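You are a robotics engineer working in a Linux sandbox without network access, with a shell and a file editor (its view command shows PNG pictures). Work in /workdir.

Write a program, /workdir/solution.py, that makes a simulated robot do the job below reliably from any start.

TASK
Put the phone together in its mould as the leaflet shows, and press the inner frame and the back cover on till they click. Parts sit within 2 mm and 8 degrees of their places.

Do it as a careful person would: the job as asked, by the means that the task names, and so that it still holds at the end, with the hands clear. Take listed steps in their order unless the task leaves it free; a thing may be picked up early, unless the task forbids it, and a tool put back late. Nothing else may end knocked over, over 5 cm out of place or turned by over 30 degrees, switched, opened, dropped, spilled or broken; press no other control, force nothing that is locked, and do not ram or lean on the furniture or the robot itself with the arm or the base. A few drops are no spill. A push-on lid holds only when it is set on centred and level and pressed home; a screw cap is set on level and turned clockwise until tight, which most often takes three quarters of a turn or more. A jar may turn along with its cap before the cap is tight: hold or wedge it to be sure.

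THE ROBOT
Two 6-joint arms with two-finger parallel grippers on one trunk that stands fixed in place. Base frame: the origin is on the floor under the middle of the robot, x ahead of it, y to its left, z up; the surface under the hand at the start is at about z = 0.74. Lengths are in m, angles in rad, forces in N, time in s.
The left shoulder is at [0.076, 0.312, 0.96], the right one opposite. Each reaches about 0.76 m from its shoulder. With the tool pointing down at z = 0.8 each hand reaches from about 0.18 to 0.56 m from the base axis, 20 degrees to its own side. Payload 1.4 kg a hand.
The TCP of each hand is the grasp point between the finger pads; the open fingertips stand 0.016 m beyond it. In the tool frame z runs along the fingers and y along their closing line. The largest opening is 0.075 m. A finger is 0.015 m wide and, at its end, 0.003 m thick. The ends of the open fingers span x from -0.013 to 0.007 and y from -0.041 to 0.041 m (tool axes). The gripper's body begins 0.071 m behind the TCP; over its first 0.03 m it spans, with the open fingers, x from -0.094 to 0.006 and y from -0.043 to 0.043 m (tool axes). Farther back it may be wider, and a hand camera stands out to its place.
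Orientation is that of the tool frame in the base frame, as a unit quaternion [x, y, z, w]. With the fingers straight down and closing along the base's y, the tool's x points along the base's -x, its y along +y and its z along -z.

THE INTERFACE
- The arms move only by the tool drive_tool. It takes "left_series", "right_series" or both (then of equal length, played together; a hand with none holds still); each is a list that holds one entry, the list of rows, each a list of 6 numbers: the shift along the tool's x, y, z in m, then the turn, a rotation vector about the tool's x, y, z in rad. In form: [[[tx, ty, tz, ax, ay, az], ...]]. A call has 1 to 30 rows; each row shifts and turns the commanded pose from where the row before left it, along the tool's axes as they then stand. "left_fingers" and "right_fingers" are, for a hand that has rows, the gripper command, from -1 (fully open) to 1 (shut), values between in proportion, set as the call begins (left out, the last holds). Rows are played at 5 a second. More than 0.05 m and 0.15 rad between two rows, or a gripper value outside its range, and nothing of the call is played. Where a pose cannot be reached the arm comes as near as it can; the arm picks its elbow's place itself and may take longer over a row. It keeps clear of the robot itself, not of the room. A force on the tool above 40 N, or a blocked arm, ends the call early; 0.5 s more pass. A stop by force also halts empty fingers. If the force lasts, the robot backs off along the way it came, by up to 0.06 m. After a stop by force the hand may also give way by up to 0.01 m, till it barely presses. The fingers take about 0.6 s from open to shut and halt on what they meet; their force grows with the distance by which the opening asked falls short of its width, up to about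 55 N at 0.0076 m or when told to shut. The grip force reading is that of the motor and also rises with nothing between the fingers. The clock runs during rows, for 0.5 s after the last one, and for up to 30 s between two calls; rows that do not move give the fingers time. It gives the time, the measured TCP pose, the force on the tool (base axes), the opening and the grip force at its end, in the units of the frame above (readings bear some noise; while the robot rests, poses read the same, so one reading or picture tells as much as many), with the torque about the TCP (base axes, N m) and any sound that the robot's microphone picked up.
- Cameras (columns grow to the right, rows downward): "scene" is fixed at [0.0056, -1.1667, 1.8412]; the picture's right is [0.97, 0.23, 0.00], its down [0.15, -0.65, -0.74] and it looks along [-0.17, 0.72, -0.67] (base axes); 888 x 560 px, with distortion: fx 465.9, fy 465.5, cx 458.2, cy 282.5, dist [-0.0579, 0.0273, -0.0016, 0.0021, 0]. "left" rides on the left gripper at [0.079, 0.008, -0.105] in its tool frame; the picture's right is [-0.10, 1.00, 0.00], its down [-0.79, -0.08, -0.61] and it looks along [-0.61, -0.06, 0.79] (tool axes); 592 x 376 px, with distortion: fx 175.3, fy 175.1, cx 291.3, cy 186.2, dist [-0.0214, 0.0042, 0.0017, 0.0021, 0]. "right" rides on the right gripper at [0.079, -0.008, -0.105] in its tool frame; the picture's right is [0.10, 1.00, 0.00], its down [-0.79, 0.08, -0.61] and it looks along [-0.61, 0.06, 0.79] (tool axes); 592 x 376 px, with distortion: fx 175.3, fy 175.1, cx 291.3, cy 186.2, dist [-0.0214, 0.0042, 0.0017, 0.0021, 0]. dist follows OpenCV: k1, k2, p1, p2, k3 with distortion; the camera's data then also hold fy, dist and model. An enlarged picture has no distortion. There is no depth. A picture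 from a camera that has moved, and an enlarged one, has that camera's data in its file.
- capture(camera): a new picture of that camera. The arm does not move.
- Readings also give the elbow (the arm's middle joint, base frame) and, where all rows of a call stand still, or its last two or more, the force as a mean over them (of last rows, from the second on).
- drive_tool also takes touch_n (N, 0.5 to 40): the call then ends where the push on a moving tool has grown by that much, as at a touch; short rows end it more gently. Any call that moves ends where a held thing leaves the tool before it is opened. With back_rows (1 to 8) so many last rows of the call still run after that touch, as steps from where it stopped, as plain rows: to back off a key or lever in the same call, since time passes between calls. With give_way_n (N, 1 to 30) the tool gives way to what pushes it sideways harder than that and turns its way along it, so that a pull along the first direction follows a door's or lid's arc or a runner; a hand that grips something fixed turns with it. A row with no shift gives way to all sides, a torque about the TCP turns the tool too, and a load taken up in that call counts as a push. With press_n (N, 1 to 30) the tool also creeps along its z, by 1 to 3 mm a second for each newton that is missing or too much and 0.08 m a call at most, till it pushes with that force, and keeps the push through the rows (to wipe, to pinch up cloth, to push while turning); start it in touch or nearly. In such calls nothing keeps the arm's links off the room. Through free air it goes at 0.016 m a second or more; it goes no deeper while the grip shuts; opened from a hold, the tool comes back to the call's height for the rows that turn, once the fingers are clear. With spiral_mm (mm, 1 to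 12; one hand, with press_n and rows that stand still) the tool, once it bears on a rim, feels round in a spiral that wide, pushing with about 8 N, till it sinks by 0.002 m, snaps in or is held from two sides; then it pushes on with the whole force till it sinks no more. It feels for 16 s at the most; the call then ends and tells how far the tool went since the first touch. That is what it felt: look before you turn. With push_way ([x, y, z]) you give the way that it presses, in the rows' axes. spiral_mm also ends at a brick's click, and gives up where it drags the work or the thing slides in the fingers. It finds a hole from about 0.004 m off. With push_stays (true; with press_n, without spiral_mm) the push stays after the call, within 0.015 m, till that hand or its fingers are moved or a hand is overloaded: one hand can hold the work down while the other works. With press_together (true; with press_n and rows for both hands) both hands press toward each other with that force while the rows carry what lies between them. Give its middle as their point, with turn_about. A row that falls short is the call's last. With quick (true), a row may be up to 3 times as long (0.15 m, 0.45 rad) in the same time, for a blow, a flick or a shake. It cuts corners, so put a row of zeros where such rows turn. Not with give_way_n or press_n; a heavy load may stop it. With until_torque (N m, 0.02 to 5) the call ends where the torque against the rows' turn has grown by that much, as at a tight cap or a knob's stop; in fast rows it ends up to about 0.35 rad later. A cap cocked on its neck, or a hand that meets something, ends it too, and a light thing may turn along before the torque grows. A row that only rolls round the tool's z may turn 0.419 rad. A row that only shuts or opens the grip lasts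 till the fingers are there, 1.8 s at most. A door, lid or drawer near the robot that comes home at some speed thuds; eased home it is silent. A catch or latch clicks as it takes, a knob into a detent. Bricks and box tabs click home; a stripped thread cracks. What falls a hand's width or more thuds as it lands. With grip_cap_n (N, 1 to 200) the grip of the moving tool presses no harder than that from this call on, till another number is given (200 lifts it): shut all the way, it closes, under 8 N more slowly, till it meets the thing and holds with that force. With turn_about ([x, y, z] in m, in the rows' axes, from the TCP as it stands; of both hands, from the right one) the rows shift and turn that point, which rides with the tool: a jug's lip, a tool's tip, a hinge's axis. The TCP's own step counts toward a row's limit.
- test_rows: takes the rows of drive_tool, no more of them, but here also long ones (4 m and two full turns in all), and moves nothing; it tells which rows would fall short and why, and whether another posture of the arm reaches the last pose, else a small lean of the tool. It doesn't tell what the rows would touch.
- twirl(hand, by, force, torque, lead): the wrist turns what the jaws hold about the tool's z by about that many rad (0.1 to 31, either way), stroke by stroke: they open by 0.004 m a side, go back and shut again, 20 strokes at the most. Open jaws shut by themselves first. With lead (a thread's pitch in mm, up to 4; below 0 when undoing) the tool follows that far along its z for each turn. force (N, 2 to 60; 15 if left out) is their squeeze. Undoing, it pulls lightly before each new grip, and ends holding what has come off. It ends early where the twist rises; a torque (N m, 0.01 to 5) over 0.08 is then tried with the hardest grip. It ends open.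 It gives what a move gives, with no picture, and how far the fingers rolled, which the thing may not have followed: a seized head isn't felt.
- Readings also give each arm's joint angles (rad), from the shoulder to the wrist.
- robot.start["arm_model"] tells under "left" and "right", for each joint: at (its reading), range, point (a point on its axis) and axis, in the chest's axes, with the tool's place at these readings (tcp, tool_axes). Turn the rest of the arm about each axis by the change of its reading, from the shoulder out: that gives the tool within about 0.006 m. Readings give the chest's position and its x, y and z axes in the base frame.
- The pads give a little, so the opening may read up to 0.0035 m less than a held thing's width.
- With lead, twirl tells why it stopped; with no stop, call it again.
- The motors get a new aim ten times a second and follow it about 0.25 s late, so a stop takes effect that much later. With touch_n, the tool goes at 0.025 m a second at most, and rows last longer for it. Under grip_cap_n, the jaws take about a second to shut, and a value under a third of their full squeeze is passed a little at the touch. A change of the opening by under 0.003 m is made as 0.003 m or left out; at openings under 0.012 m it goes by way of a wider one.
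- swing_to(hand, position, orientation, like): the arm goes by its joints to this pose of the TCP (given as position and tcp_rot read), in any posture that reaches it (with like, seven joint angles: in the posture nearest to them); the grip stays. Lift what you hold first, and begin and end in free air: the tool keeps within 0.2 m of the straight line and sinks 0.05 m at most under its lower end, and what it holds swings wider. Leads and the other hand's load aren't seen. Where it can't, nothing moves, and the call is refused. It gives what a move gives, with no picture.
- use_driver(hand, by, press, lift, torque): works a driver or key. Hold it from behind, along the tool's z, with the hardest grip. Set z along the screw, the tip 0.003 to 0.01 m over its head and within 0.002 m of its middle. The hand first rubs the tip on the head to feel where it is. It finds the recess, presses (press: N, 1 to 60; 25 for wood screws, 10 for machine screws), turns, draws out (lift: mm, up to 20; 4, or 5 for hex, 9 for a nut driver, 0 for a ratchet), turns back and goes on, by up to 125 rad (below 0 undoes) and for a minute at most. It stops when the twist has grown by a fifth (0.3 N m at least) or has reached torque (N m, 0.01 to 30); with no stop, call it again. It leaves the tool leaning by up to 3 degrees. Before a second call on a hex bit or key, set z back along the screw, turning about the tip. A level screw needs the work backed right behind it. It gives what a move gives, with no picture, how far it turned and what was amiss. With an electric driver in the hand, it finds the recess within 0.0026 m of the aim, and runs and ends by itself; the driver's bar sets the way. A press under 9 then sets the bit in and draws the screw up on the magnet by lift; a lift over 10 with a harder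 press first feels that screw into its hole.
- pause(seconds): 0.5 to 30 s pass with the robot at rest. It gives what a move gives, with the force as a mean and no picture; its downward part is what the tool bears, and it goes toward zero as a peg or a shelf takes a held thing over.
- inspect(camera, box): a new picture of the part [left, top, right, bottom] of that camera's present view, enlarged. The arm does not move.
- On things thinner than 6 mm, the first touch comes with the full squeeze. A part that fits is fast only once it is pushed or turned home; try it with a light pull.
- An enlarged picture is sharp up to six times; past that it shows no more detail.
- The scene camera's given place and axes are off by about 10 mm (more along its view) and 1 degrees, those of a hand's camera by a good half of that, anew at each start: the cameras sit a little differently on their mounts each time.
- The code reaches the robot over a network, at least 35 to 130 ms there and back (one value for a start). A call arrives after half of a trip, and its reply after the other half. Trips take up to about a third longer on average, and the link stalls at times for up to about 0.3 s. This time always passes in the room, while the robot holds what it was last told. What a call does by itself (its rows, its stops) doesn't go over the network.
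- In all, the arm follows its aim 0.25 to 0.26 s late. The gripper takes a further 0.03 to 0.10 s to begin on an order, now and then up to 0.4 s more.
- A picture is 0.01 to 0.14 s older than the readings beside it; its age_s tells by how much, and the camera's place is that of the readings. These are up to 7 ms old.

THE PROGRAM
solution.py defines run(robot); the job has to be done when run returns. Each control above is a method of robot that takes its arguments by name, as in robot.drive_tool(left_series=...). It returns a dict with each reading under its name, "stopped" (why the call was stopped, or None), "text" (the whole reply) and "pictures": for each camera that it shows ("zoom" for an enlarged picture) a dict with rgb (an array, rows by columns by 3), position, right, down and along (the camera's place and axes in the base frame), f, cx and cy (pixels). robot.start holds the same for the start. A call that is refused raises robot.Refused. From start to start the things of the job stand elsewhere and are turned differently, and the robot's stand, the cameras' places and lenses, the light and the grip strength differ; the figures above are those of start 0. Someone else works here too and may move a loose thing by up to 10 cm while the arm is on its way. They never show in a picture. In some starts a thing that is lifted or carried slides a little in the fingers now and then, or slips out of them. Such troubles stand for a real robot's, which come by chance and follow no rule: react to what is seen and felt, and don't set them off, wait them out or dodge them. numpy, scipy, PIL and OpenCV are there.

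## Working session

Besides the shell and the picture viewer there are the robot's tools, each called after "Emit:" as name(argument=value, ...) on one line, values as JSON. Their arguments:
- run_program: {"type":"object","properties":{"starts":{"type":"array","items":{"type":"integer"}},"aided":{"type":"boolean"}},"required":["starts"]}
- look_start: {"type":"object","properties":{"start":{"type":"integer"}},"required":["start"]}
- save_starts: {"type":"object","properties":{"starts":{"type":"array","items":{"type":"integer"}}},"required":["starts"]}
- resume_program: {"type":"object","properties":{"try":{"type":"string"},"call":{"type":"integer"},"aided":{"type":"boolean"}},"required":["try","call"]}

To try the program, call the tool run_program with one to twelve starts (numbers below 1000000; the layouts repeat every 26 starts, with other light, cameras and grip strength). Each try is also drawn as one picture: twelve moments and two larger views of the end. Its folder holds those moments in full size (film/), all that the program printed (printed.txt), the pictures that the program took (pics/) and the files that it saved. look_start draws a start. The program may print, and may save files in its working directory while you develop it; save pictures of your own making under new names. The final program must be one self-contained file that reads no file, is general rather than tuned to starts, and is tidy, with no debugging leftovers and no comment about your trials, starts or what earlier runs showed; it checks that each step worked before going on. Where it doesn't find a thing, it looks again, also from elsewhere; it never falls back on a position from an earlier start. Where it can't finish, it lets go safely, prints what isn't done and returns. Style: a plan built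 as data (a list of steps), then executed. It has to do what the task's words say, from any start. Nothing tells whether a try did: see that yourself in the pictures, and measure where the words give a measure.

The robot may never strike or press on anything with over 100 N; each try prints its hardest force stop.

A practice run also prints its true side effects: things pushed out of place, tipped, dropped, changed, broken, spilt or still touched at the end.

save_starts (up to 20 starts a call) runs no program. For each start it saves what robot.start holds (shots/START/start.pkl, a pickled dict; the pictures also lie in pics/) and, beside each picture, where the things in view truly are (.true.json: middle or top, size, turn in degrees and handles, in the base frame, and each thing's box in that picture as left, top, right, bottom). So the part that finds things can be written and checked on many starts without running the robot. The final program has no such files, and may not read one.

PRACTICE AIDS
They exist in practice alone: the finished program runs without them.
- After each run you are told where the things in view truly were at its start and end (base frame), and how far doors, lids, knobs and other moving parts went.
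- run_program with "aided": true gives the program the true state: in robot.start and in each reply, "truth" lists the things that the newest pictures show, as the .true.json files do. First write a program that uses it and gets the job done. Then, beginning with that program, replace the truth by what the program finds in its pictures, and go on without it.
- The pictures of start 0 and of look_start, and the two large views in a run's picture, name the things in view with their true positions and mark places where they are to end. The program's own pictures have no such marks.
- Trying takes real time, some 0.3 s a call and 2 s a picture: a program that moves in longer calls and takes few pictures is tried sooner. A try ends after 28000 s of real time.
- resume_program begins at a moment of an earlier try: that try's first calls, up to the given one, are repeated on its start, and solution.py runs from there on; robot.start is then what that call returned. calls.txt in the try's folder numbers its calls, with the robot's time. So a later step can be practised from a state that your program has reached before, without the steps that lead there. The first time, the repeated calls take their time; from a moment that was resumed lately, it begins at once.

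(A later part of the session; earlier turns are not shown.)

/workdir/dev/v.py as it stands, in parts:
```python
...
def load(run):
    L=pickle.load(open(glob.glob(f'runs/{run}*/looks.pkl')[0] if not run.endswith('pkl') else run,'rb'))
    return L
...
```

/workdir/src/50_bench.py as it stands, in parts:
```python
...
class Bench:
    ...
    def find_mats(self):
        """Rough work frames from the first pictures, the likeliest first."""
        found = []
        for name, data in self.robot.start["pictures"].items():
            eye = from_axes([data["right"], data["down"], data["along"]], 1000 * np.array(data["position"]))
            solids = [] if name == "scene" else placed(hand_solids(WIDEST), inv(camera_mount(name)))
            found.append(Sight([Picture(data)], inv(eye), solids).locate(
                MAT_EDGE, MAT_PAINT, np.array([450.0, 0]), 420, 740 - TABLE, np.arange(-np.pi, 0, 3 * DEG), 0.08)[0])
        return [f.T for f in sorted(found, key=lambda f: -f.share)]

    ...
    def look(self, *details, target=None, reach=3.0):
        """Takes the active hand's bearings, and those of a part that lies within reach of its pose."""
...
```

```bash
cd /workdir; for s in 335 327 318; do echo == $s; grep -n -B12 -A6 "left the tool" runs/069_start$s/log.txt | cut -c1-250; done
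```

```text
== 335
15-cand small camera ((0.90 200.10 -14.92 -3.20 -2.41) (0.59 210.97 105.10 -3.20 15.10) (0.47 -77.77 -41.26 -3.21 0.28))
16-cand earpiece ((0.87 205.07 -99.96 -3.22 -3.36) (0.55 17.98 71.88 -3.19 5.07) (0.54 4.24 71.14 -3.20 4.17))
17-cand motor ((0.77 -140.19 -15.14 -3.24 0.01) (0.50 205.41 -60.91 -3.20 0.01) (0.47 197.34 -59.48 -3.20 0.01))
18-cand selfie camera ((0.89 205.08 -59.96 -3.21 0.78) (0.62 192.84 105.87 -3.20 -2.40) (0.55 2.26 70.64 -3.19 -3.02))
19-STATE logic board 28
20-PICK logic board left spot [0.00 0.00 -0.35 0.00 0.00 90.00] roll/pitch [ 0. -0.] elbows (1.25 1.57) cost 6.38 cpu 0.61 c 28
21-  L3l t57 c32 tip [150.9 -73.5  22.5] d [1.3 1.8 0.4] all 0.87/458 mat 1.00/153 mou 0.93/204 +++rul 1.00/59 log 0.99/199 [149.79 -74.76 -3.20 0.00 0.00 3.03] 
22-  AIM left c 33
23-  L4l t63 c37 tip [148.9 -75.7  -0.7] d [-0.  -0.7 -0.5] all 0.90/446 mat 1.00/133 mou 0.87/179 +++rul 1.00/54 log 0.92/183 [149.76 -74.79 -3.20 0.00 0.00 3.05] 
24-  L5l t69 c41 tip [149.4 -75.6  -3. ] d [-0.   0.1  0.1] all 0.91/446 mat 1.00/130 mou 0.88/178 +++rul 1.00/53 log 0.92/183 [149.76 -74.77 -3.20 0.00 0.00 3.07] 
25-  HOPS 3 first [-0.9 -0.2 -0.7] rms [0.6 0.7 0.5] bias [-0.   0.  -0.  -0.1 -0.1 -0.1]
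26-  AIM left c 43
27:TROUBLE the left arm was stopped: stopped in row 1 (left hand): the held thing left the tool; the commanded pose is now the measured one c 44
28-STATE logic board 46
29-  L6l t83 c53 tip [124.  -89.3 151.1] d [ 0.3 -0.2 -0.4] all 0.91/698 mat 1.00/253 mou 0.95/192 +++++-+rul 1.00/44 
30-cand logic board ((0.38 42.73 6.26 6.51 -0.04) (0.32 166.86 -72.72 -6.18 -179.29) (0.31 41.61 -60.14 9.37 -89.97))
31-  L7l t89 c59 tip [-18.2 -26.3 149.2] d [ 0.6 -1.6  0. ] all 0.85/980 mat 0.85/290 mou 0.98/307 +++++++++rul 1.00/64 
32-  L8l t92 c65 tip [-147.9  -29.2  151.9] d [ 1.   0.7 -0.2] all 0.80/810 mat 0.87/352 mou 0.94/292 ++++-+rul 1.00/89 
33-  L9l t97 c71 tip [106.9 -23.4 150.1] d [-1.9  1.4  0.7] all 0.86/696 mat 1.00/260 mou 0.95/177 +++++-+rul 1.00/37 
== 327
43-  L11r t127 c78 tip [ 45.2 -29.2  19.1] d [-0.5 -0.4  0. ] mou 0.80/742 log 0.97/113 [45.08 -31.17 2.18 0.25 -0.28 -0.10] 
44-  L12r t130 c81 tip [104.9   7.   24.7] d [-0.6  1.4  2.5] mou 0.66/648 log 0.86/100 [45.09 -31.20 2.03 0.26 -0.25 -0.22] 
45-  OFFSET logic board [0.07 -0.34 0.03 0.26 -0.25 -0.19] sd z 0.16 c 81
46-STATE charging board 81
47-PICK charging board left spot [-0.00 -11.20 -0.25 0.00 0.00 90.00] roll/pitch [-0. -9.] elbows (1.77 1.10) cost 11.14 cpu 0.77 c 81
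48-  L13l t144 c87 tip [-141.8  -87.    19.4] d [-1.9  1.1  0. ] all 0.90/474 mat 1.00/215 mou 0.85/162 ++rul 1.00/72 cha 0.79/116 [-140.15 -74.61 -3.20 0.00 0.00 -4.17] 
49-  AIM left c 88
50-  L14l t150 c92 tip [-140.6  -84.8    0.9] d [-0.4  0.5 -0.3] all 0.91/423 mat 0.99/198 mou 0.83/146 +rul 1.00/66 cha 0.79/116 [-140.20 -74.64 -3.20 0.00 0.00 -4.16] 
51-  L15l t156 c96 tip [-140.4  -84.8   -1.7] d [ 0.5 -0.3  0.2] all 0.91/419 mat 0.99/196 mou 0.85/148 +rul 1.00/66 cha 0.77/113 [-140.22 -74.66 -3.20 0.00 0.00 -4.13] 
52-  L16l t163 c100 tip [-141.3  -84.6   -2.1] d [-0.3 -0.  -0.2] all 0.88/405 mat 0.99/195 mou 0.84/146 +rul 1.00/65 cha 0.77/113 [-140.17 -74.65 -3.20 0.00 0.00 -4.12] 
53-  HOPS 5 first [ 0.7 -0.7 -0.5] rms [0.8 0.4 0.8] bias [-0.1 -0.1  0.  -0.2 -0.2 -0. ]
54-  AIM left c 102
55:TROUBLE the left arm was stopped: stopped in row 1 (left hand): the held thing left the tool; the commanded pose is now the measured one c 103
56-STATE charging board 105
57-  L17l t175 c112 tip [-149.  -104.3  150.8] d [ 0.3 -0.4  0.3] all 0.89/808 mat 1.00/377 mou 0.79/196 +++++rul 1.00/89 
58-cand charging board ((0.87 -134.82 -74.28 -3.18 -3.45) (0.32 -123.29 -74.98 -3.64 174.85) (0.30 -137.60 -80.19 -6.65 55.81))
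59-  L18l t183 c115 tip [-131.   -58.6   30.4] d [-0.3  0.6  0.2] all 0.96/570 mat 0.98/304 mou 0.94/197 ++rul 1.00/89 cha 1.00/146 [-134.84 -74.13 -2.93 -0.84 -0.55 -3.66] 
60-  L19l t186 c118 tip [-63.3 -40.4  30.6] d [-0.9 -0.3 -0.8] all 0.94/627 mat 0.99/288 mou 0.95/230 +++rul 1.00/73 cha 0.88/128 [-134.85 -74.16 -2.89 -0.78 -0.39 -3.53] 
61-PICK charging board left spot [-0.00 -11.20 -0.25 0.00 0.00 90.00] roll/pitch [-0. -9.] elbows (1.76 1.11) cost 10.85 cpu 0.70 c 118
== 318
244-  AIM left c 492
245-  L94l t796 c496 tip [-45.7 -43.4   8.2] d [ 2.  -0.9 -0.4] mou 0.87/386 
246-     held 1.00/60 18.10 [0.37 0.02 -0.58 0.01 0.15 0.02] to seat [0.55 -1.84 5.50 -0.25 0.27 -0.31]
247-  L95l t825 c508 tip [-47.3 -41.9   5.1] d [-1.1  0.1  0.5] mou 0.83/366 
248-     held 1.00/60 18.10 [0.29 0.03 -0.47 0.01 0.04 0.03] to seat [-1.11 -0.59 2.39 0.09 0.06 0.40]
249-  L96l t829 c511 tip [-46.2 -41.    5.6] d [ 0.2  0.1 -0.2] mou 0.85/365 
250-     held 1.00/60 18.10 [0.28 0.03 -0.45 0.01 0.05 0.03] to seat [-0.06 0.32 2.82 0.09 0.02 0.10]
251-  HOPS 12 first [-1.4 -1.  -1.2] rms [1.  0.6 1. ] bias [-0.1 -0.2  0.  -0.2 -0.1 -0.2]
252-  RELEASE loudspeaker [-0.06 0.32 2.82 0.09 0.02 0.10] spare 2 c 511
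253-  FINGERS 21 got 22.60 c 512
254-     kick [ 0.2 -1.  -1.2]
255-  AIM left c 513
256:TROUBLE the left arm was stopped: stopped in row 2 (left hand): the held thing left the tool; the commanded pose is now the measured one c 514
257-STATE loudspeaker 516
258-  L97l t839 c520 tip [-46.8 -43.2  22.3] d [-1.   0.   0.1] mou 0.91/540 lou 1.00/60 [-58.69 -41.25 1.62 0.25 0.08 -1.41] 
259-  L98l t842 c523 tip [ -11.8 -103.6   22.7] d [-0.2  0.2 -0. ] mou 0.94/555 lou 1.00/60 [-58.87 -41.26 1.88 -0.42 0.38 -1.52] 
260-  OFFSET loudspeaker [-0.11 0.02 -0.12 -0.42 0.38 -1.20] sd z 0.20 c 523
261-STATE battery 523
262-PICK battery left spot [0.00 0.00 0.45 0.00 0.00 90.00] roll/pitch [  0. -33.] elbows (0.94 1.70) cost 14.04 cpu 11.21 c 523
```

```bash
cd /workdir; awk '/STATE battery/{f=1} f' runs/069_start332/log.txt | cut -c1-250; grep -l "left the tool" runs/*/printed.txt
```

```text
STATE battery 413
PICK battery left spot [-0.00 -5.60 0.45 0.00 0.00 90.00] roll/pitch [  0. -33.] elbows (0.87 1.64) cost 14.97 cpu 12.52 c 413
  L86l t631 c417 tip [ 5.8 89.  29.8] d [ 3.6 -0.9  1.5] all 0.76/110 !mat 0.12/3 mat 1.00/26 mou 0.89/107 bat 0.86/185 [0.66 88.21 -3.20 0.00 0.00 3.01] 
  AIM left c 418
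  L87l t638 c422 tip [-0.3 85.1  2.7] d [ 0.4 -0.6  0.2] !all 0.18/75 !all 0.18/75 all 0.68/87 !mat 0.33/4 !mat 0.33/4 mou 0.91/98 bat 0.87/188 [0.46 88.29 -3.20 0.00 0.00 3.03] 
  L88l t644 c426 tip [ 0.6 88.3  1.9] d [-0.6  0.8  0.7] all 0.65/87 !mat 0.36/5 !mat 0.50/7 mou 0.90/91 bat 0.95/206 [0.29 88.31 -3.20 0.00 0.00 3.06] 
  L89l t648 c429 tip [ 0.1 87.1  1.2] d [ 0.  -0.2 -0.2] all 0.85/100 !mat 0.31/4 !mat 0.38/5 mou 0.91/96 bat 0.89/192 [0.17 88.32 -3.20 0.00 0.00 3.09] 
  HOPS 4 first [-1.4 -1.3 -2.6] rms [1.  0.6 0.3] bias [-0.  -0.2  0.1 -0.2  0.  -0.1]
  CLOSED at [0.01 0.13 0.19 -0.03 0.07 -0.11] opening 68.80 of 70 kick [-0.2 -0.2 -0.7]
  L90l t651 c433 tip [-0.4 86.8  0.4] d [-0.3 -0.  -0.1] all 0.67/99 !mat 0.12/5 !mat 0.17/7 mou 0.90/95 bat 0.97/196 [-0.24 88.32 -3.23 0.12 -0.15 3.03] 
     held 1.00/99 68.80 [-0.04 0.01 -0.04 -0.01 0.00 0.04] to seat [7.27 108.37 -5.23 0.12 -0.15 3.10]
  IN HAND [-0.26 0.22 -0.57 0.19 0.22 0.06]
  L91l t658 c437 tip [ -8.5 -22.3  23.4] d [-0.8  0.  -1. ] mou 0.74/321 
     held 1.00/99 68.80 [-0.02 0.02 -0.06 -0.01 0.02 0.05] to seat [-0.63 -0.78 17.71 -0.26 0.06 0.22]
  AIM left c 438
  L92l t664 c442 tip [ -8.8 -23.8   9.9] d [0.4 0.  0.1] mou 0.73/225 
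     held 1.00/99 68.80 [-0.02 0.02 -0.07 -0.01 0.00 0.05] to seat [-0.94 -2.31 4.25 -0.48 0.35 0.03]
  L93l t670 c446 tip [ -7.4 -22.3   7.6] d [ 0.6 -0.7 -0.2] mou 0.76/213 
     held 0.99/98 68.80 [-0.03 0.02 -0.06 -0.01 0.01 0.05] to seat [0.43 -0.80 1.89 -0.22 0.06 -0.32]
  L94l t679 c451 tip [ -8.  -21.7   8. ] d [0.3 0.  0.1] mou 0.77/219 
     held 1.00/99 68.80 [0.00 0.02 -0.09 -0.01 0.05 0.05] to seat [-0.11 -0.18 2.31 -0.08 -0.08 -0.02]
  HOPS 6 first [-1.3 -2.3 -2.5] rms [0.5 0.4 0.5] bias [ 0.  -0.2  0.1 -0.5  0.  -0. ]
  RELEASE battery [-0.11 -0.18 2.31 -0.08 -0.08 -0.02] spare 2 c 451
  FINGERS 72 got 75.10 c 452
     kick [ 0.2 -0.2 -0.1]
  L95l t683 c455 tip [ -7.4 -21.4  20. ] d [-0.1 -0.1  0.1] mou 0.79/294 bat 1.00/99 [-7.58 -19.52 2.35 -0.15 0.11 0.02] 
  L96l t686 c458 tip [-67.6  14.6  24.8] d [0.  0.1 1.1] mou 0.80/327 bat 0.99/98 [-7.58 -19.54 2.23 -0.41 0.07 -0.15] 
  OFFSET battery [0.01 0.46 0.23 -0.41 0.07 -0.11] sd z 0.17 c 458
STATE check 458
  L97l t690 c461 tip [ 54.5 -18.6  44.6] d [-1.9  1.1 -0.9] mou 0.76/326 
     check logic board 1.00/116 [-0.16 -0.24 -0.00 0.04 0.06 -0.13]
     check large camera 0.87/73 [-0.05 0.19 0.00 -0.01 -0.06 0.05]
     check small camera 0.95/76 [-0.20 0.08 0.00 0.03 -0.03 -0.08]
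     check earpiece 1.00/50 [-0.01 0.25 0.00 0.02 -0.01 -0.04]
     check selfie camera 0.89/68 [-0.03 0.09 0.00 0.03 -0.01 0.05]
STATE check 461
  L98l t693 c464 tip [-40.6 -19.6  43.8] d [ 0.5 -1.   0.4] mou 0.86/349 
     check charging board 0.80/43 [0.04 0.35 0.00 0.02 0.03 0.69]
     check motor 0.89/57 [-0.16 -0.02 -0.00 -0.03 0.01 0.00]
     check loudspeaker 1.00/60 [-0.02 0.23 -0.00 -0.06 0.03 0.16]
     check battery 1.00/88 [-0.08 0.40 -0.00 -0.01 0.03 0.03]
STATE nudge 464
  L99l t695 c467 tip [-50.6 -26.2  30.9] d [ 0.5 -0.2  0.2] mou 0.91/329 lou 1.00/60 [-58.72 -41.11 1.78 -0.95 1.09 0.29] 
  L100l t698 c470 tip [  7.8 -61.2  27.7] d [-0.6  0.6 -0.6] mou 0.84/358 lou 1.00/60 [-58.73 -41.12 1.91 -0.66 0.65 0.30] 
  OFFSET loudspeaker [-0.08 0.32 -0.09 -0.66 0.65 0.39] sd z 0.22 c 470
  L101l t704 c473 tip [-51.7 -41.4  21.3] d [-0.2  0.2  0.3] mou 0.88/282 
  AIM left c 474
  L102l t710 c477 tip [-52.1 -41.9  13.1] d [0.1 0.2 0.2] mou 0.83/256 
  L103l t713 c479 tip [-51.8 -41.    8.1] d [0.4 0.2 0.1] mou 0.86/262 
  HOPS 2 first [-0.5 -1.1 -0.1] rms [0.5 0.1 0.9] bias [ 0.  -0.1  0.1 -0.2 -0.   0. ]
  PUSH clicks 0 calls 3 tip [-43.3 -29.3  14.3]
  L104l t724 c487 tip [-44.9 -30.7  18.2] d [-1.1 -0.2 -0.2] mou 0.87/385 lou 1.00/60 [-58.18 -40.92 1.62 0.86 0.26 0.21] 
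  L105l t726 c490 tip [-11.5 -92.5  18.6] d [-0.5 -0.  -1. ] mou 0.89/340 lou 1.00/60 [-58.37 -40.93 1.86 -0.38 0.64 -0.05] 
  OFFSET loudspeaker [0.30 0.53 -0.14 -0.38 0.64 0.04] sd z 0.19 c 490
STATE inner frame 490
PICK inner frame left spot [-45.00 0.00 0.80 0.00 0.00 180.00] roll/pitch [-4. -0.] elbows (0.84 1.44) cost 15.97 cpu 8.23 c 490
  L106l t742 c493 tip [-188.5   88.7   26.6] d [3.4 1.  3.6] all 0.67/166 mat 1.00/138 inn 1.00/235 [-147.92 84.86 -3.20 0.00 0.00 -0.03] 
  AIM left c 494
  L107l t748 c498 tip [-192.7   84.1   -0.8] d [0.4 0.2 0.8] all 0.96/198 mat 1.00/112 inn 0.97/207 [-147.79 84.79 -3.20 0.00 0.00 -0.06] 
  L108l t758 c503 tip [-192.7   85.    -5.6] d [-0.7 -0.2 -0.3] all 0.98/198 mat 1.00/108 inn 0.95/201 [-147.68 84.74 -3.20 0.00 0.00 -0.07] 
  L109l t776 c511 tip [-191.3   84.4   -4.2] d [ 0.8 -0.2  0.1] !all 0.43/134 mat 0.96/105 mat 0.96/106 inn 0.96/206 [-147.53 85.06 -3.20 0.00 0.00 -0.27] 
  HOPS 10 first [-0.2 -1.  -0.8] rms [0.6 0.9 1.8] bias [-0.  -0.1  0.1 -0.3 -0.1 -0.1]
  CLOSED at [-1.27 0.88 0.54 0.15 0.06 0.09] opening 67.30 of 68 kick [-0.2 -0.8 -2.7]
  L110l t780 c515 tip [-191.9   83.7   -7.4] d [-0.4  0.1 -0.5] mat 0.96/107 mat 0.96/108 inn 0.98/193 [-147.25 83.94 -2.33 0.11 -2.24 0.76] 
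     held 1.00/84 67.30 [0.01 0.00 -0.01 -0.00 0.02 -0.00] to seat [-147.75 103.86 -5.83 0.11 -2.24 0.83]
  IN HAND [-0.30 -0.39 -1.76 0.37 -2.19 -0.88]
  L111l t786 c519 tip [-44.4 -17.4  26.6] d [-0.3  1.5  0.8] mou 1.00/47 
     held 1.00/84 67.30 [0.00 0.01 -0.05 0.00 -0.01 0.01] to seat [0.01 2.32 26.77 0.12 -0.38 0.05]
  AIM left c 520
  L112l t792 c524 tip [-45.2 -20.5  10. ] d [-0.4 -0.3 -1.5] mou 1.00/90 
     held 1.00/84 67.30 [0.02 0.00 -0.05 -0.01 -0.02 0.01] to seat [-0.84 -0.89 9.67 -0.21 0.25 -0.23]
  L113l t804 c530 tip [-44.4 -20.1   7.6] d [ 0.5 -0.2 -0.3] mou 1.00/90 
     held 1.00/84 67.30 [0.04 0.00 -0.02 -0.01 0.03 0.02] to seat [-0.04 -0.24 7.45 -0.07 -0.07 0.10]
  HOPS 5 first [-0.4 -0.4  0.1] rms [0.5 0.9 0.8] bias [-0.  -0.1  0.  -0.3 -0.  -0. ]
  RELEASE inner frame [-0.04 -0.24 7.45 -0.07 -0.07 0.10] spare 8 c 530
     kick [0.7 0.3 0.1]
  L114l t808 c534 tip [-44.  -19.3  18.2] d [ 0.1 -0.4  0. ] mou 0.95/158 inn 1.00/87 [0.70 -20.25 5.21 0.15 0.01 -0.15] 
  L115l t810 c537 tip [-63.5 -85.9  20.4] d [-1.2  0.8 -0. ] mou 0.99/208 inn 0.96/66 [0.63 -20.30 4.91 0.13 0.15 -0.14] 
  OFFSET inner frame [0.24 -0.25 1.41 0.13 0.15 -0.13] sd z 0.24 c 537
STATE press inner frame 537
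  L116l t820 c541 tip [  6.3 -18.6  21.1] d [-2.3 -0.5 -1.2] mou 0.94/184 
  AIM left c 542
  L117l t826 c545 tip [  7.9 -21.7  15.5] d [ 1.1 -0.6 -0.2] mou 0.96/193 
  L118l t829 c547 tip [  7.4 -19.9  13.2] d [ 0.  -0.6 -0.4] mou 0.94/185 
  HOPS 2 first [-0.6 -1.  -0.5] rms [0.  0.8 1.3] bias [-0.  -0.   0.1 -0.2 -0.2 -0.1]
  HEARD snap c 550
  PUSH clicks 1 calls 3 tip [  7.4 -21.    8.6]
STATE back cover 552
PICK back cover right spot [53.50 17.50 1.70 0.00 0.00 90.00] roll/pitch [ -0. -27.] elbows (0.88 1.20) cost 16.80 cpu 8.64 c 552
  L119r t861 c558 tip [199.8 103.2  21.3] d [-0.8  0.5  2.9] all 0.79/144 mat 1.00/167 mou 0.84/32 bac 0.79/202 [147.96 84.64 -3.20 0.00 0.00 0.19] MOULD MOVED 0.4
  AIM right c 559
  L120r t867 c563 tip [200.4 105.2   5.7] d [-0.8 -0.5  0.1] all 1.00/119 mat 1.00/105 mou 1.00/16 !bac 0.52/150 [148.06 84.80 -3.54 -0.01 0.01 0.12] bac 0.71/178 [147.82 85.40 -3.20 0.00 0.00 -0.31] 
  L121r t871 c566 tip [201.8 105.7   1.4] d [0.1 0.  0.1] all 0.96/111 mat 1.00/102 mou 1.00/13 !bac 0.71/178 [147.86 85.50 -3.44 -0.04 0.04 -0.29] bac 0.73/184 [147.72 85.59 -3.20 0.00 0.00 -0.16] 
  HOPS 2 first [-0.2 -0.3 -0.1] rms [0.2 0.6 0.4] bias [-0.1  0.  -0.1 -0.  -0.1 -0.2]
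  CLOSED at [-0.85 -0.50 -0.26 0.05 0.12 -0.15] opening 35.20 of 36 kick [-1.3  0.7 -0.1]
  L122r t875 c570 tip [200.8 106.8   1.4] d [0.3 0.4 0. ] all 0.66/109 mat 0.66/101 !mou 0.69/9 mou 1.00/13 bac 0.94/219 [147.34 85.82 -2.97 -0.51 0.65 0.14] 
     held 0.94/220 35.20 [0.09 -0.00 -0.15 0.02 0.06 0.01] to seat [147.88 105.94 -10.47 -0.51 0.65 0.08]
  IN HAND [-0.30 0.05 0.23 -0.32 -0.63 -0.39]
  L123r t881 c574 tip [55.3 -0.2 21.5] d [ 2.   0.1 -3.2] mou 0.85/176 
     held 0.99/232 35.20 [0.08 -0.00 -0.14 0.02 0.01 0.01] to seat [2.17 -1.02 8.84 -0.58 -0.24 0.28]
  AIM right c 575
  L124r t887 c579 tip [53.8 -1.6 16.5] d [-0.8 -0.7 -0.4] mou 0.77/183 
     held 0.92/215 35.20 [0.02 0.00 -0.07 0.00 -0.07 0.00] to seat [0.68 -2.32 3.57 -0.21 -0.37 0.14]
  L125r t899 c585 tip [53.7  0.4 15.2] d [0.4 0.6 0.4] mou 0.67/164 
     held 0.86/200 34.80 [-0.60 0.01 0.86 -0.01 0.20 0.19] to seat [0.49 -0.18 2.59 -0.09 0.03 -0.06]
     held 0.88/205 34.80 [0.08 0.01 -0.10 0.04 0.02 0.07] to seat [0.43 1.02 2.16 -0.22 0.14 -0.21]
  SLID [-0.06 1.20 -0.42 -0.13 0.11 -0.15]
  L126r t906 c589 tip [53.2 -0.2 15.5] d [ 0.7  0.3 -0.6] mou 0.67/165 
     held 0.69/159 34.80 [-0.63 -0.00 0.37 -0.13 -0.12 0.28] to seat [0.01 0.26 2.19 0.03 -0.12 -0.03]
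  HOPS 7 first [ 1.3 -1.4 -2.3] rms [0.7 0.8 0.8] bias [ 0.  -0.1 -0.1 -0.1 -0.1 -0. ]
  RELEASE back cover [0.01 0.26 2.19 0.03 -0.12 -0.03] spare 8 c 589
     kick [ 0.9  0.3 -0.5]
  L127r t910 c594 tip [53.1 -0.4 20.3] d [-0.6 -0.1  0.5] mou 0.67/171 bac 0.98/239 [-0.77 -19.54 8.59 -0.56 0.21 -0.62] 
  L128r t913 c597 tip [-14.4 -19.2  20.8] d [ 0.4 -0.4 -1. ] mou 0.72/185 bac 0.89/208 [-0.81 -19.59 8.69 -0.58 0.11 -0.80] 
  OFFSET back cover [-0.44 0.58 1.19 -0.58 0.11 -0.78] sd z 0.09 c 597
  COAX back cover
  L129l t928 c602 tip [ -0.7 -13.7  19.2] d [0.3 1.2 0.7] mou 0.78/248 
  AIM left c 603
  L130l t934 c606 tip [ -0.3 -13.7  17.4] d [ 1.6 -1.5 -0.5] mou 0.81/256 
  L131l t946 c611 tip [ -1.6 -12.9  13.3] d [-0.6  0.4  0.2] mou 0.78/248 
  HOPS 5 first [-1.1  0.3  0.4] rms [0.9 1.  1.2] bias [-0.  -0.1  0.  -0.1 -0.2  0. ]
  PUSH clicks 1 calls 4 tip [  1.3 -13.7  12. ]
  L132l t958 c620 tip [ -0.3 -14.7  18.5] d [-0.4  0.4 -0.1] mou 0.77/234 bac 0.93/182 [0.17 -20.24 8.71 -0.59 0.28 -0.34] 
  L133l t962 c623 tip [-59.8  19.8  23.6] d [ 0.8 -0.1  0.9] mou 0.89/256 bac 0.95/236 [0.02 -20.50 8.90 -0.74 0.01 -0.44] 
  OFFSET back cover [0.28 -0.42 1.40 -0.74 0.01 -0.53] sd z 0.09 c 623
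STATE press back cover 623
  L134l t966 c626 tip [ -1.8 -12.9  19.6] d [-1.8  0.8 -0.9] mou 0.79/251 
  AIM left c 627
  L135l t972 c630 tip [  0.7 -13.5  18.8] d [ 1.  -0.5  0.2] mou 0.79/250 
  L136l t978 c633 tip [ -0.7 -13.2  12.3] d [-0.5  0.7 -0.4] mou 0.75/237 
  HOPS 3 first [-0.   0.1  1. ] rms [0.6 1.  0.8] bias [-0.1  0.1 -0.2 -0.  -0.2 -0.1]
  HEARD snap c 637
  PUSH clicks 2 calls 4 tip [ -1.3 -11.4  10.8]
END calls 641 cpu 133.76
runs/015_start5/printed.txt
runs/029_start104/printed.txt
runs/036_start119/printed.txt
runs/046_start144/printed.txt
runs/069_start318/printed.txt
runs/069_start327/printed.txt
runs/069_start335/printed.txt
```

```bash
cd /workdir; cat > dev/raw.py <<'E'
"""raw.py run look.pic ... -> pics/a.png (raw pictures, 3 per row)"""
import pickle,sys,glob,cv2,numpy as np
L=pickle.load(open(glob.glob(f'/workdir/runs/{sys.argv[1]}*/looks.pkl')[0],'rb'))
ims=[]
for a in sys.argv[2:]:
    i,k=(a.split('.')+['0'])[:2]
    im=cv2.imdecode(L[int(i)]['pictures'][int(k)]['png'],1)
    im=cv2.resize(im,(592,376)); cv2.putText(im,a,(5,20),0,.7,(255,255,0),2); ims.append(im)
n=3 if len(ims)>4 else 2
while len(ims)%n: ims.append(np.zeros_like(ims[0]))
cv2.imwrite('/workdir/pics/a.png',np.concatenate([np.concatenate(ims[i:i+n],1) for i in range(0,len(ims),n)],0)[...,::-1])
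E
python3 dev/raw.py 069_start332 98 104 105 111 113 114 115 118 123
```

```text
(no output)
```

View /workdir/pics/a.png

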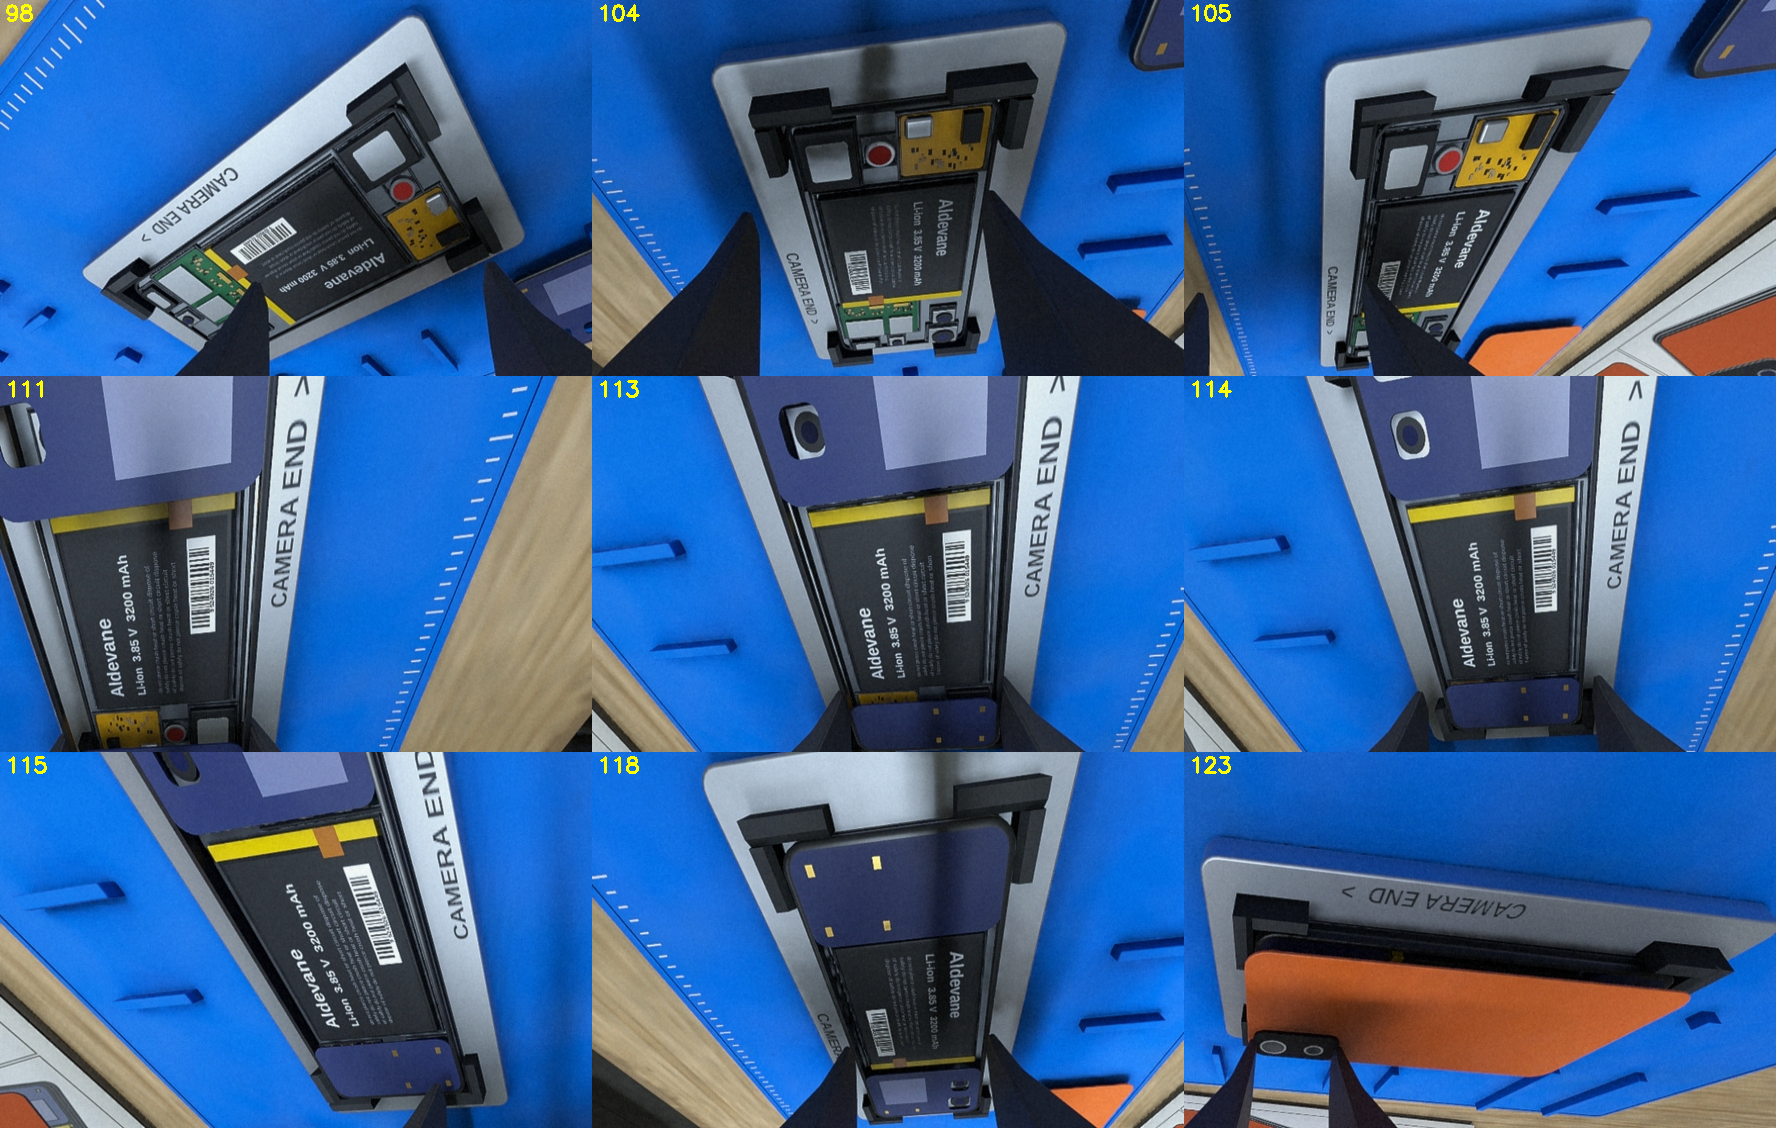

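```bash
cd /workdir; cat > solution.py <<'E'
def run(robot):
    print(robot.start["text"][:900])
    for cam in ("left","right","scene"):
        r=robot.capture(camera=cam)
        for t in r.get("truth",[]):
            if any(k in t["name"] for k in ("battery","frame","cover","mould","logic")): print(cam,t["name"],t["centre"],t["yaw"],t["tilt"],t["foot_top_z"])
E
sed -n 545,556p runs/069_start332/calls.txt
```

```text
545 825.7 s inspect
546 828.8 s drive_tool
547 828.9 s inspect
548 831.0 s drive_tool
549 832.8 s drive_tool
550 834.6 s drive_tool
551 836.5 s drive_tool
552 838.9 s drive_tool
553 850.0 s drive_tool
554 854.8 s drive_tool
555 860.3 s drive_tool
556 861.3 s drive_tool
```

Emit:
resume_program(try="069_start332", call=552, aided=true)

```text
start 332: the program ran to its end; ended at 839 s after 3 calls; force stops 0; side effects: none; picture: runs/070_start332/film.png
truly, at the start (base frame, m): green logic board middle [0.438, -0.115, 0.752], turned -87.0 degrees; yellow charging board middle [0.438, 0.175, 0.752], turned -94.0 degrees; large rear camera middle [0.498, -0.105, 0.753], turned -84.0 degrees; earpiece middle [0.413, -0.17, 0.752], turned -94.0 degrees; loudspeaker middle [0.438, 0.235, 0.752], turned -84.0 degrees; slim battery middle [0.601, 0.035, 0.752], turned -87.0 degrees; dark blue inner frame middle [0.598, 0.183, 0.752], turned -90.0 degrees; orange back cover middle [0.598, -0.113, 0.752], turned -90.0 degrees
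truly, at the end (base frame, m): green logic board middle [0.482, -0.01, 0.757], turned -90.0 degrees; large rear camera middle [0.515, -0.029, 0.758], turned -90.0 degrees; small rear camera middle [0.514, -0.01, 0.758], turned -90.0 degrees; slim battery middle [0.494, 0.043, 0.758], turned -90.0 degrees; dark blue inner frame middle [0.493, 0.035, 0.759], turned -90.0 degrees; orange back cover middle [0.598, -0.113, 0.752], turned -90.0 degrees; stripped phone chassis middle [0.493, 0.035, 0.755], turned -90.0 degrees; aluminium phone mould middle [0.493, 0.035, 0.753], turned -90.0 degrees; blue parts mat middle [0.513, 0.035, 0.745], turned -90.0 degrees; phone leaflet middle [0.775, -0.031, 0.873], turned -94.0 degrees
time_s: 838.9
left_position: [0.4925, 0.0193, 0.7936]
left_tcp_rot: [0.707, 0.7, -0.043, 0.091]
left_force: [4.3, -2.9, -1.0]
left_moment: [0.02, -0.06, 0.0]
left_grip_width: 0.064
left_gripper_force: 0.1
left_joint angles: [0.607, 1.075, 0.0, 0.927, 0.974, 1.452, -0.965]
left_elbow: [0.267, 0.156, 1.0859]
right_position: [0.2515, -0.4411, 0.9707]
right_tcp_rot: [-0.002, 1.0, -0.001, 0.003]
right_force: [-0.7, -0.1, 0.4]
right_moment: [-0.03, -0.01, -0.03]
right_grip_width: 0.0751
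right_gripper_force: 0.1
right_joint angles: [-0.541, 0.003, 0.0, 1.857, 1.274, 1.569, -0.545]
right_elbow: [0.078, -0.3109, 1.2239]
left joints allow a turn about the tool's z of: [1.047, -3.142]
chest position: [0.0001, -0.0001, 0.96]
chest axes: [[1.0, 0.0, 0.0], [0.0, 1.0, 0.0], [0.0, 0.0, 1.0]]
left green logic board [0.482, -0.01, 0.757] -90.0 0 [0.755, 0.759]
left slim battery [0.494, 0.043, 0.758] -90.0 0 [0.755, 0.76]
left dark blue inner frame [0.493, 0.035, 0.759] -90.0 0 [0.758, 0.761]
left orange back cover [0.598, -0.113, 0.752] -90.0 0 [0.75, 0.753]
left aluminium phone mould [0.493, 0.035, 0.753] -90.0 0 [0.743, 0.763]
right green logic board [0.482, -0.01, 0.757] -90.0 0 [0.755, 0.759]
right slim battery [0.494, 0.043, 0.758] -90.0 0 [0.755, 0.76]
right dark blue inner frame [0.493, 0.035, 0.759] -90.0 0 [0.758, 0.761]
right orange back cover [0.598, -0.113, 0.752] -90.0 0 [0.75, 0.753]
right aluminium phone mould [0.493, 0.035, 0.753] -90.0 0 [0.743, 0.763]
scene green logic board [0.482, -0.01, 0.757] -90.0 0 [0.755, 0.759]
scene slim battery [0.494, 0.043, 0.758] -90.0 0 [0.755, 0.76]
scene dark blue inner frame [0.493, 0.035, 0.759] -90.0 0 [0.758, 0.761]
scene orange back cover [0.598, -0.113, 0.752] -90.0 0 [0.75, 0.753]
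scene aluminium phone mould [0.493, 0.035, 0.753] -90.0 0 [0.743, 0.763]
```

```bash
cd /workdir; cat > solution.py <<'E'
def run(robot):
    r=robot.capture(camera="scene")
    for t in r.get("truth",[]):
        if any(k in t["name"] for k in ("battery","frame","cover","mould","logic")): print(t["name"],t["centre"],t["yaw"],t["tilt"],t["foot_top_z"])
E
sed -n 586,641p runs/069_start332/calls.txt | tr '\n' ';'
```

```text
586 902.9 s drive_tool;587 905.7 s drive_tool;588 905.9 s inspect;589 906.0 s inspect;590 907.4 s drive_tool;591 909.4 s drive_tool;592 910.5 s drive_tool;593 910.6 s inspect;594 910.8 s inspect;595 913.3 s drive_tool;596 913.4 s inspect;597 913.5 s inspect;598 916.3 s drive_tool;599 921.5 s drive_tool;600 927.1 s drive_tool;601 928.4 s drive_tool;602 928.5 s inspect;603 930.3 s drive_tool;604 931.1 s swing_to;605 934.0 s drive_tool;606 934.1 s inspect;607 937.1 s drive_tool;608 940.0 s drive_tool;609 942.8 s drive_tool;610 945.6 s drive_tool;611 945.8 s inspect;612 947.6 s drive_tool;613 949.5 s drive_tool;614 951.3 s drive_tool;615 953.1 s drive_tool;616 955.0 s drive_tool;617 957.3 s drive_tool;618 958.5 s drive_tool;619 958.7 s inspect;620 958.8 s inspect;621 961.6 s drive_tool;622 961.7 s inspect;623 961.9 s inspect;624 964.7 s drive_tool;625 966.1 s drive_tool;626 966.2 s inspect;627 967.9 s drive_tool;628 968.7 s swing_to;629 971.5 s drive_tool;630 971.7 s inspect;631 974.7 s drive_tool;632 977.5 s drive_tool;633 977.7 s inspect;634 979.3 s drive_tool;635 981.1 s drive_tool;636 983.0 s drive_tool;637 984.8 s drive_tool;638 986.6 s drive_tool;639 988.9 s drive_tool;640 991.5 s drive_tool;641 996.0 s drive_tool;
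```

Emit:
resume_program(try="069_start332", call=633, aided=true)

```text
start 332: the program ran to its end; ended at 978 s after 1 calls; force stops 0; side effects: none; picture: runs/071_start332/film.png
truly, at the start (base frame, m): green logic board middle [0.438, -0.115, 0.752], turned -87.0 degrees; yellow charging board middle [0.438, 0.175, 0.752], turned -94.0 degrees; large rear camera middle [0.498, -0.105, 0.753], turned -84.0 degrees; earpiece middle [0.413, -0.17, 0.752], turned -94.0 degrees; loudspeaker middle [0.438, 0.235, 0.752], turned -84.0 degrees; slim battery middle [0.601, 0.035, 0.752], turned -87.0 degrees; dark blue inner frame middle [0.598, 0.183, 0.752], turned -90.0 degrees; orange back cover middle [0.598, -0.113, 0.752], turned -90.0 degrees
truly, at the end (base frame, m): green logic board middle [0.481, -0.01, 0.757], turned -90.0 degrees; large rear camera middle [0.513, -0.028, 0.758], turned -90.0 degrees; small rear camera middle [0.513, -0.01, 0.758], turned -91.0 degrees; slim battery middle [0.489, 0.043, 0.759], turned -90.0 degrees; dark blue inner frame middle [0.492, 0.035, 0.759], turned -90.0 degrees; orange back cover middle [0.492, 0.035, 0.764], turned -91.0 degrees; stripped phone chassis middle [0.492, 0.035, 0.755], turned -90.0 degrees; aluminium phone mould middle [0.493, 0.035, 0.753], turned -90.0 degrees; blue parts mat middle [0.513, 0.035, 0.745], turned -90.0 degrees; phone leaflet middle [0.775, -0.031, 0.873], turned -94.0 degrees
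green logic board [0.481, -0.01, 0.757] -90.0 0 [0.755, 0.759]
slim battery [0.489, 0.043, 0.759] -90.0 2 [0.755, 0.762]
dark blue inner frame [0.492, 0.035, 0.759] -90.0 0 [0.758, 0.761]
orange back cover [0.492, 0.035, 0.764] -91.0 0 [0.763, 0.766]
aluminium phone mould [0.493, 0.035, 0.753] -90.0 0 [0.743, 0.763]
```

Emit:
resume_program(try="069_start332", call=597, aided=true)

```text
start 332: the program ran to its end; ended at 914 s after 1 calls; force stops 0; side effects: none; picture: runs/072_start332/film.png
truly, at the start (base frame, m): green logic board middle [0.438, -0.115, 0.752], turned -87.0 degrees; yellow charging board middle [0.438, 0.175, 0.752], turned -94.0 degrees; large rear camera middle [0.498, -0.105, 0.753], turned -84.0 degrees; earpiece middle [0.413, -0.17, 0.752], turned -94.0 degrees; loudspeaker middle [0.438, 0.235, 0.752], turned -84.0 degrees; slim battery middle [0.601, 0.035, 0.752], turned -87.0 degrees; dark blue inner frame middle [0.598, 0.183, 0.752], turned -90.0 degrees; orange back cover middle [0.598, -0.113, 0.752], turned -90.0 degrees
truly, at the end (base frame, m): green logic board middle [0.481, -0.009, 0.757], turned -90.0 degrees; large rear camera middle [0.513, -0.028, 0.758], turned -90.0 degrees; small rear camera middle [0.513, -0.01, 0.758], turned -91.0 degrees; slim battery middle [0.489, 0.044, 0.759], turned -90.0 degrees; dark blue inner frame middle [0.492, 0.035, 0.759], turned -90.0 degrees; orange back cover middle [0.493, 0.036, 0.764], turned -91.0 degrees; stripped phone chassis middle [0.492, 0.035, 0.755], turned -90.0 degrees; aluminium phone mould middle [0.493, 0.035, 0.753], turned -90.0 degrees; blue parts mat middle [0.513, 0.035, 0.745], turned -90.0 degrees; phone leaflet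 middle [0.775, -0.031, 0.873], turned -94.0 degrees
green logic board [0.481, -0.009, 0.757] -90.0 0 [0.755, 0.759]
slim battery [0.489, 0.044, 0.759] -90.0 2 [0.755, 0.762]
dark blue inner frame [0.492, 0.035, 0.759] -90.0 0 [0.758, 0.761]
orange back cover [0.493, 0.036, 0.764] -91.0 0 [0.763, 0.766]
aluminium phone mould [0.493, 0.035, 0.753] -90.0 0 [0.743, 0.763]
```

```bash
cd /workdir; awk '/STATE press inner frame/{f=1} f' runs/049_start176/log.txt | grep -v "held\|AIM" | cut -c1-200; python3 dev/raw.py 069_start332 119 121 122 123 124 126 127 128 131
```

```text
STATE press inner frame 557
  L117l t919 c561 tip [  3.3 -17.5  21.1] d [-2.9  1.  -1.5] mou 0.90/208 mat 0.71/67 
  L118l t925 c565 tip [  7.2 -20.5  16.7] d [ 0.3 -0.4 -0.4] mou 0.93/221 !mat 0.70/67 
  L119l t928 c567 tip [  7.5 -19.9  11.1] d [ 0.6 -0.6  0.1] mou 0.96/223 mat 1.00/93 
  HOPS 2 first [-0.2 -0.5  0.9] rms [0.3 0.2 1.3] bias [-0.   0.  -0.  -0.1 -0.  -0. ]
  HEARD snap c 570
  PUSH clicks 1 calls 3 tip [  7.4 -20.3   9.9]
STATE back cover 572
PICK back cover right spot [53.50 17.50 1.70 0.00 0.00 90.00] roll/pitch [ -0. -27.] elbows (0.89 1.20) cost 16.76 cpu 11.00 c 572
  L120r t963 c578 tip [200.7 106.2  22.8] d [-0.7  0.7  2.6] all 0.81/265 mat 0.98/160 mou 0.82/27 bac 0.76/195 [147.77 85.13 -3.20 0.00 0.00 -0.30] MOULD MOVED 1.0
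  L121r t970 c583 tip [201.2 104.8   5.6] d [-0.5 -0.   0.2] all 0.94/112 mat 1.00/104 mou 0.68/12 !bac 0.67/171 [147.75 85.30 -3.32 -0.00 0.00 -0.29] bac 0.78/197 [147.62 85.60 -3.20 0.00 0.00 -0.23]
  L122r t980 c588 tip [202.1 106.7   1.9] d [0.7 0.  0.2] all 0.89/101 mat 0.91/90 !bac 0.73/184 [147.72 85.67 -3.45 -0.05 0.05 -0.25] bac 0.76/190 [147.56 85.73 -3.20 0.00 0.00 -0.17] 
  HOPS 4 first [ 0.4 -1.1 -0.4] rms [0.7 0.5 1.3] bias [-0.   0.1  0.  -0.2 -0.1 -0.1]
  CLOSED at [-0.03 -0.93 0.18 0.02 -0.00 -0.27] opening 34.90 of 36 kick [-0.5  0.2 -0.1]
  L123r t984 c592 tip [201.2 106.9   1.6] d [-0.3  0.1 -0.1] all 0.67/108 mat 0.67/100 !mou 0.69/9 bac 0.97/227 [147.61 85.80 -3.02 -0.83 0.32 -0.36] 
  IN HAND [0.33 0.06 0.28 0.04 -0.83 0.01]
  L124r t991 c596 tip [56.2  1.  14.4] d [ 2.7  0.1 -3.6] mou 0.86/170 mat 0.94/115 
  L125r t997 c601 tip [52.7 -0.1 19.2] d [-0.8 -0.3  0. ] mou 0.79/162 mat 0.95/119 
  L126r t1001 c604 tip [53.2  1.7 14.7] d [ 0.  -0.   0.1] mou 0.67/166 mat 0.94/118 
  HOPS 2 first [ 0.7 -1.4 -0.1] rms [0.3 0.2 0.6] bias [ 0.  -0.   0.1 -0.3  0.  -0. ]
  RELEASE back cover [0.24 0.06 2.08 -0.07 0.06 0.05] spare 8 c 604
     kick [-0.2  0.2  0. ]
  L127r t1006 c609 tip [53.5  1.2 16.9] d [ 0.5  0.1 -0. ] mou 0.67/171 mat 0.95/122 bac 0.98/239 [-0.40 -19.54 8.64 -0.62 -0.00 -0.17] 
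  L128r t1013 c614 tip [-16.5   2.2  18.9] d [0.3 1.2 0.1] mou 0.72/186 mat 0.98/133 bac 0.93/233 [-0.31 -19.64 8.67 -0.65 -0.04 -0.21] 
  OFFSET back cover [0.21 0.14 1.17 -0.65 -0.04 -0.16] sd z 0.09 c 614
STATE press back cover 614
  L129l t1029 c619 tip [ -1.5 -13.6  19.8] d [ 1.  -0.4  0.2] mou 0.87/279 mat 0.92/49 
  L130l t1034 c623 tip [ -1.1 -14.3  16.6] d [ 0.5 -0.2  0.1] mou 0.92/291 mat 0.90/55 
  L131l t1038 c625 tip [ -0.3 -12.7  13.4] d [ 0.3 -0.2  0.3] mou 0.92/294 mat 0.92/77 
  HOPS 2 first [-1.1 -1.3 -1.1] rms [0.2 0.3 0.5] bias [ 0.   0.  -0.3  0.1  0.   0.1]
  HEARD snap c 629
  PUSH clicks 2 calls 4 tip [  1.  -12.   11.5]
END calls 633 cpu 165.95
```

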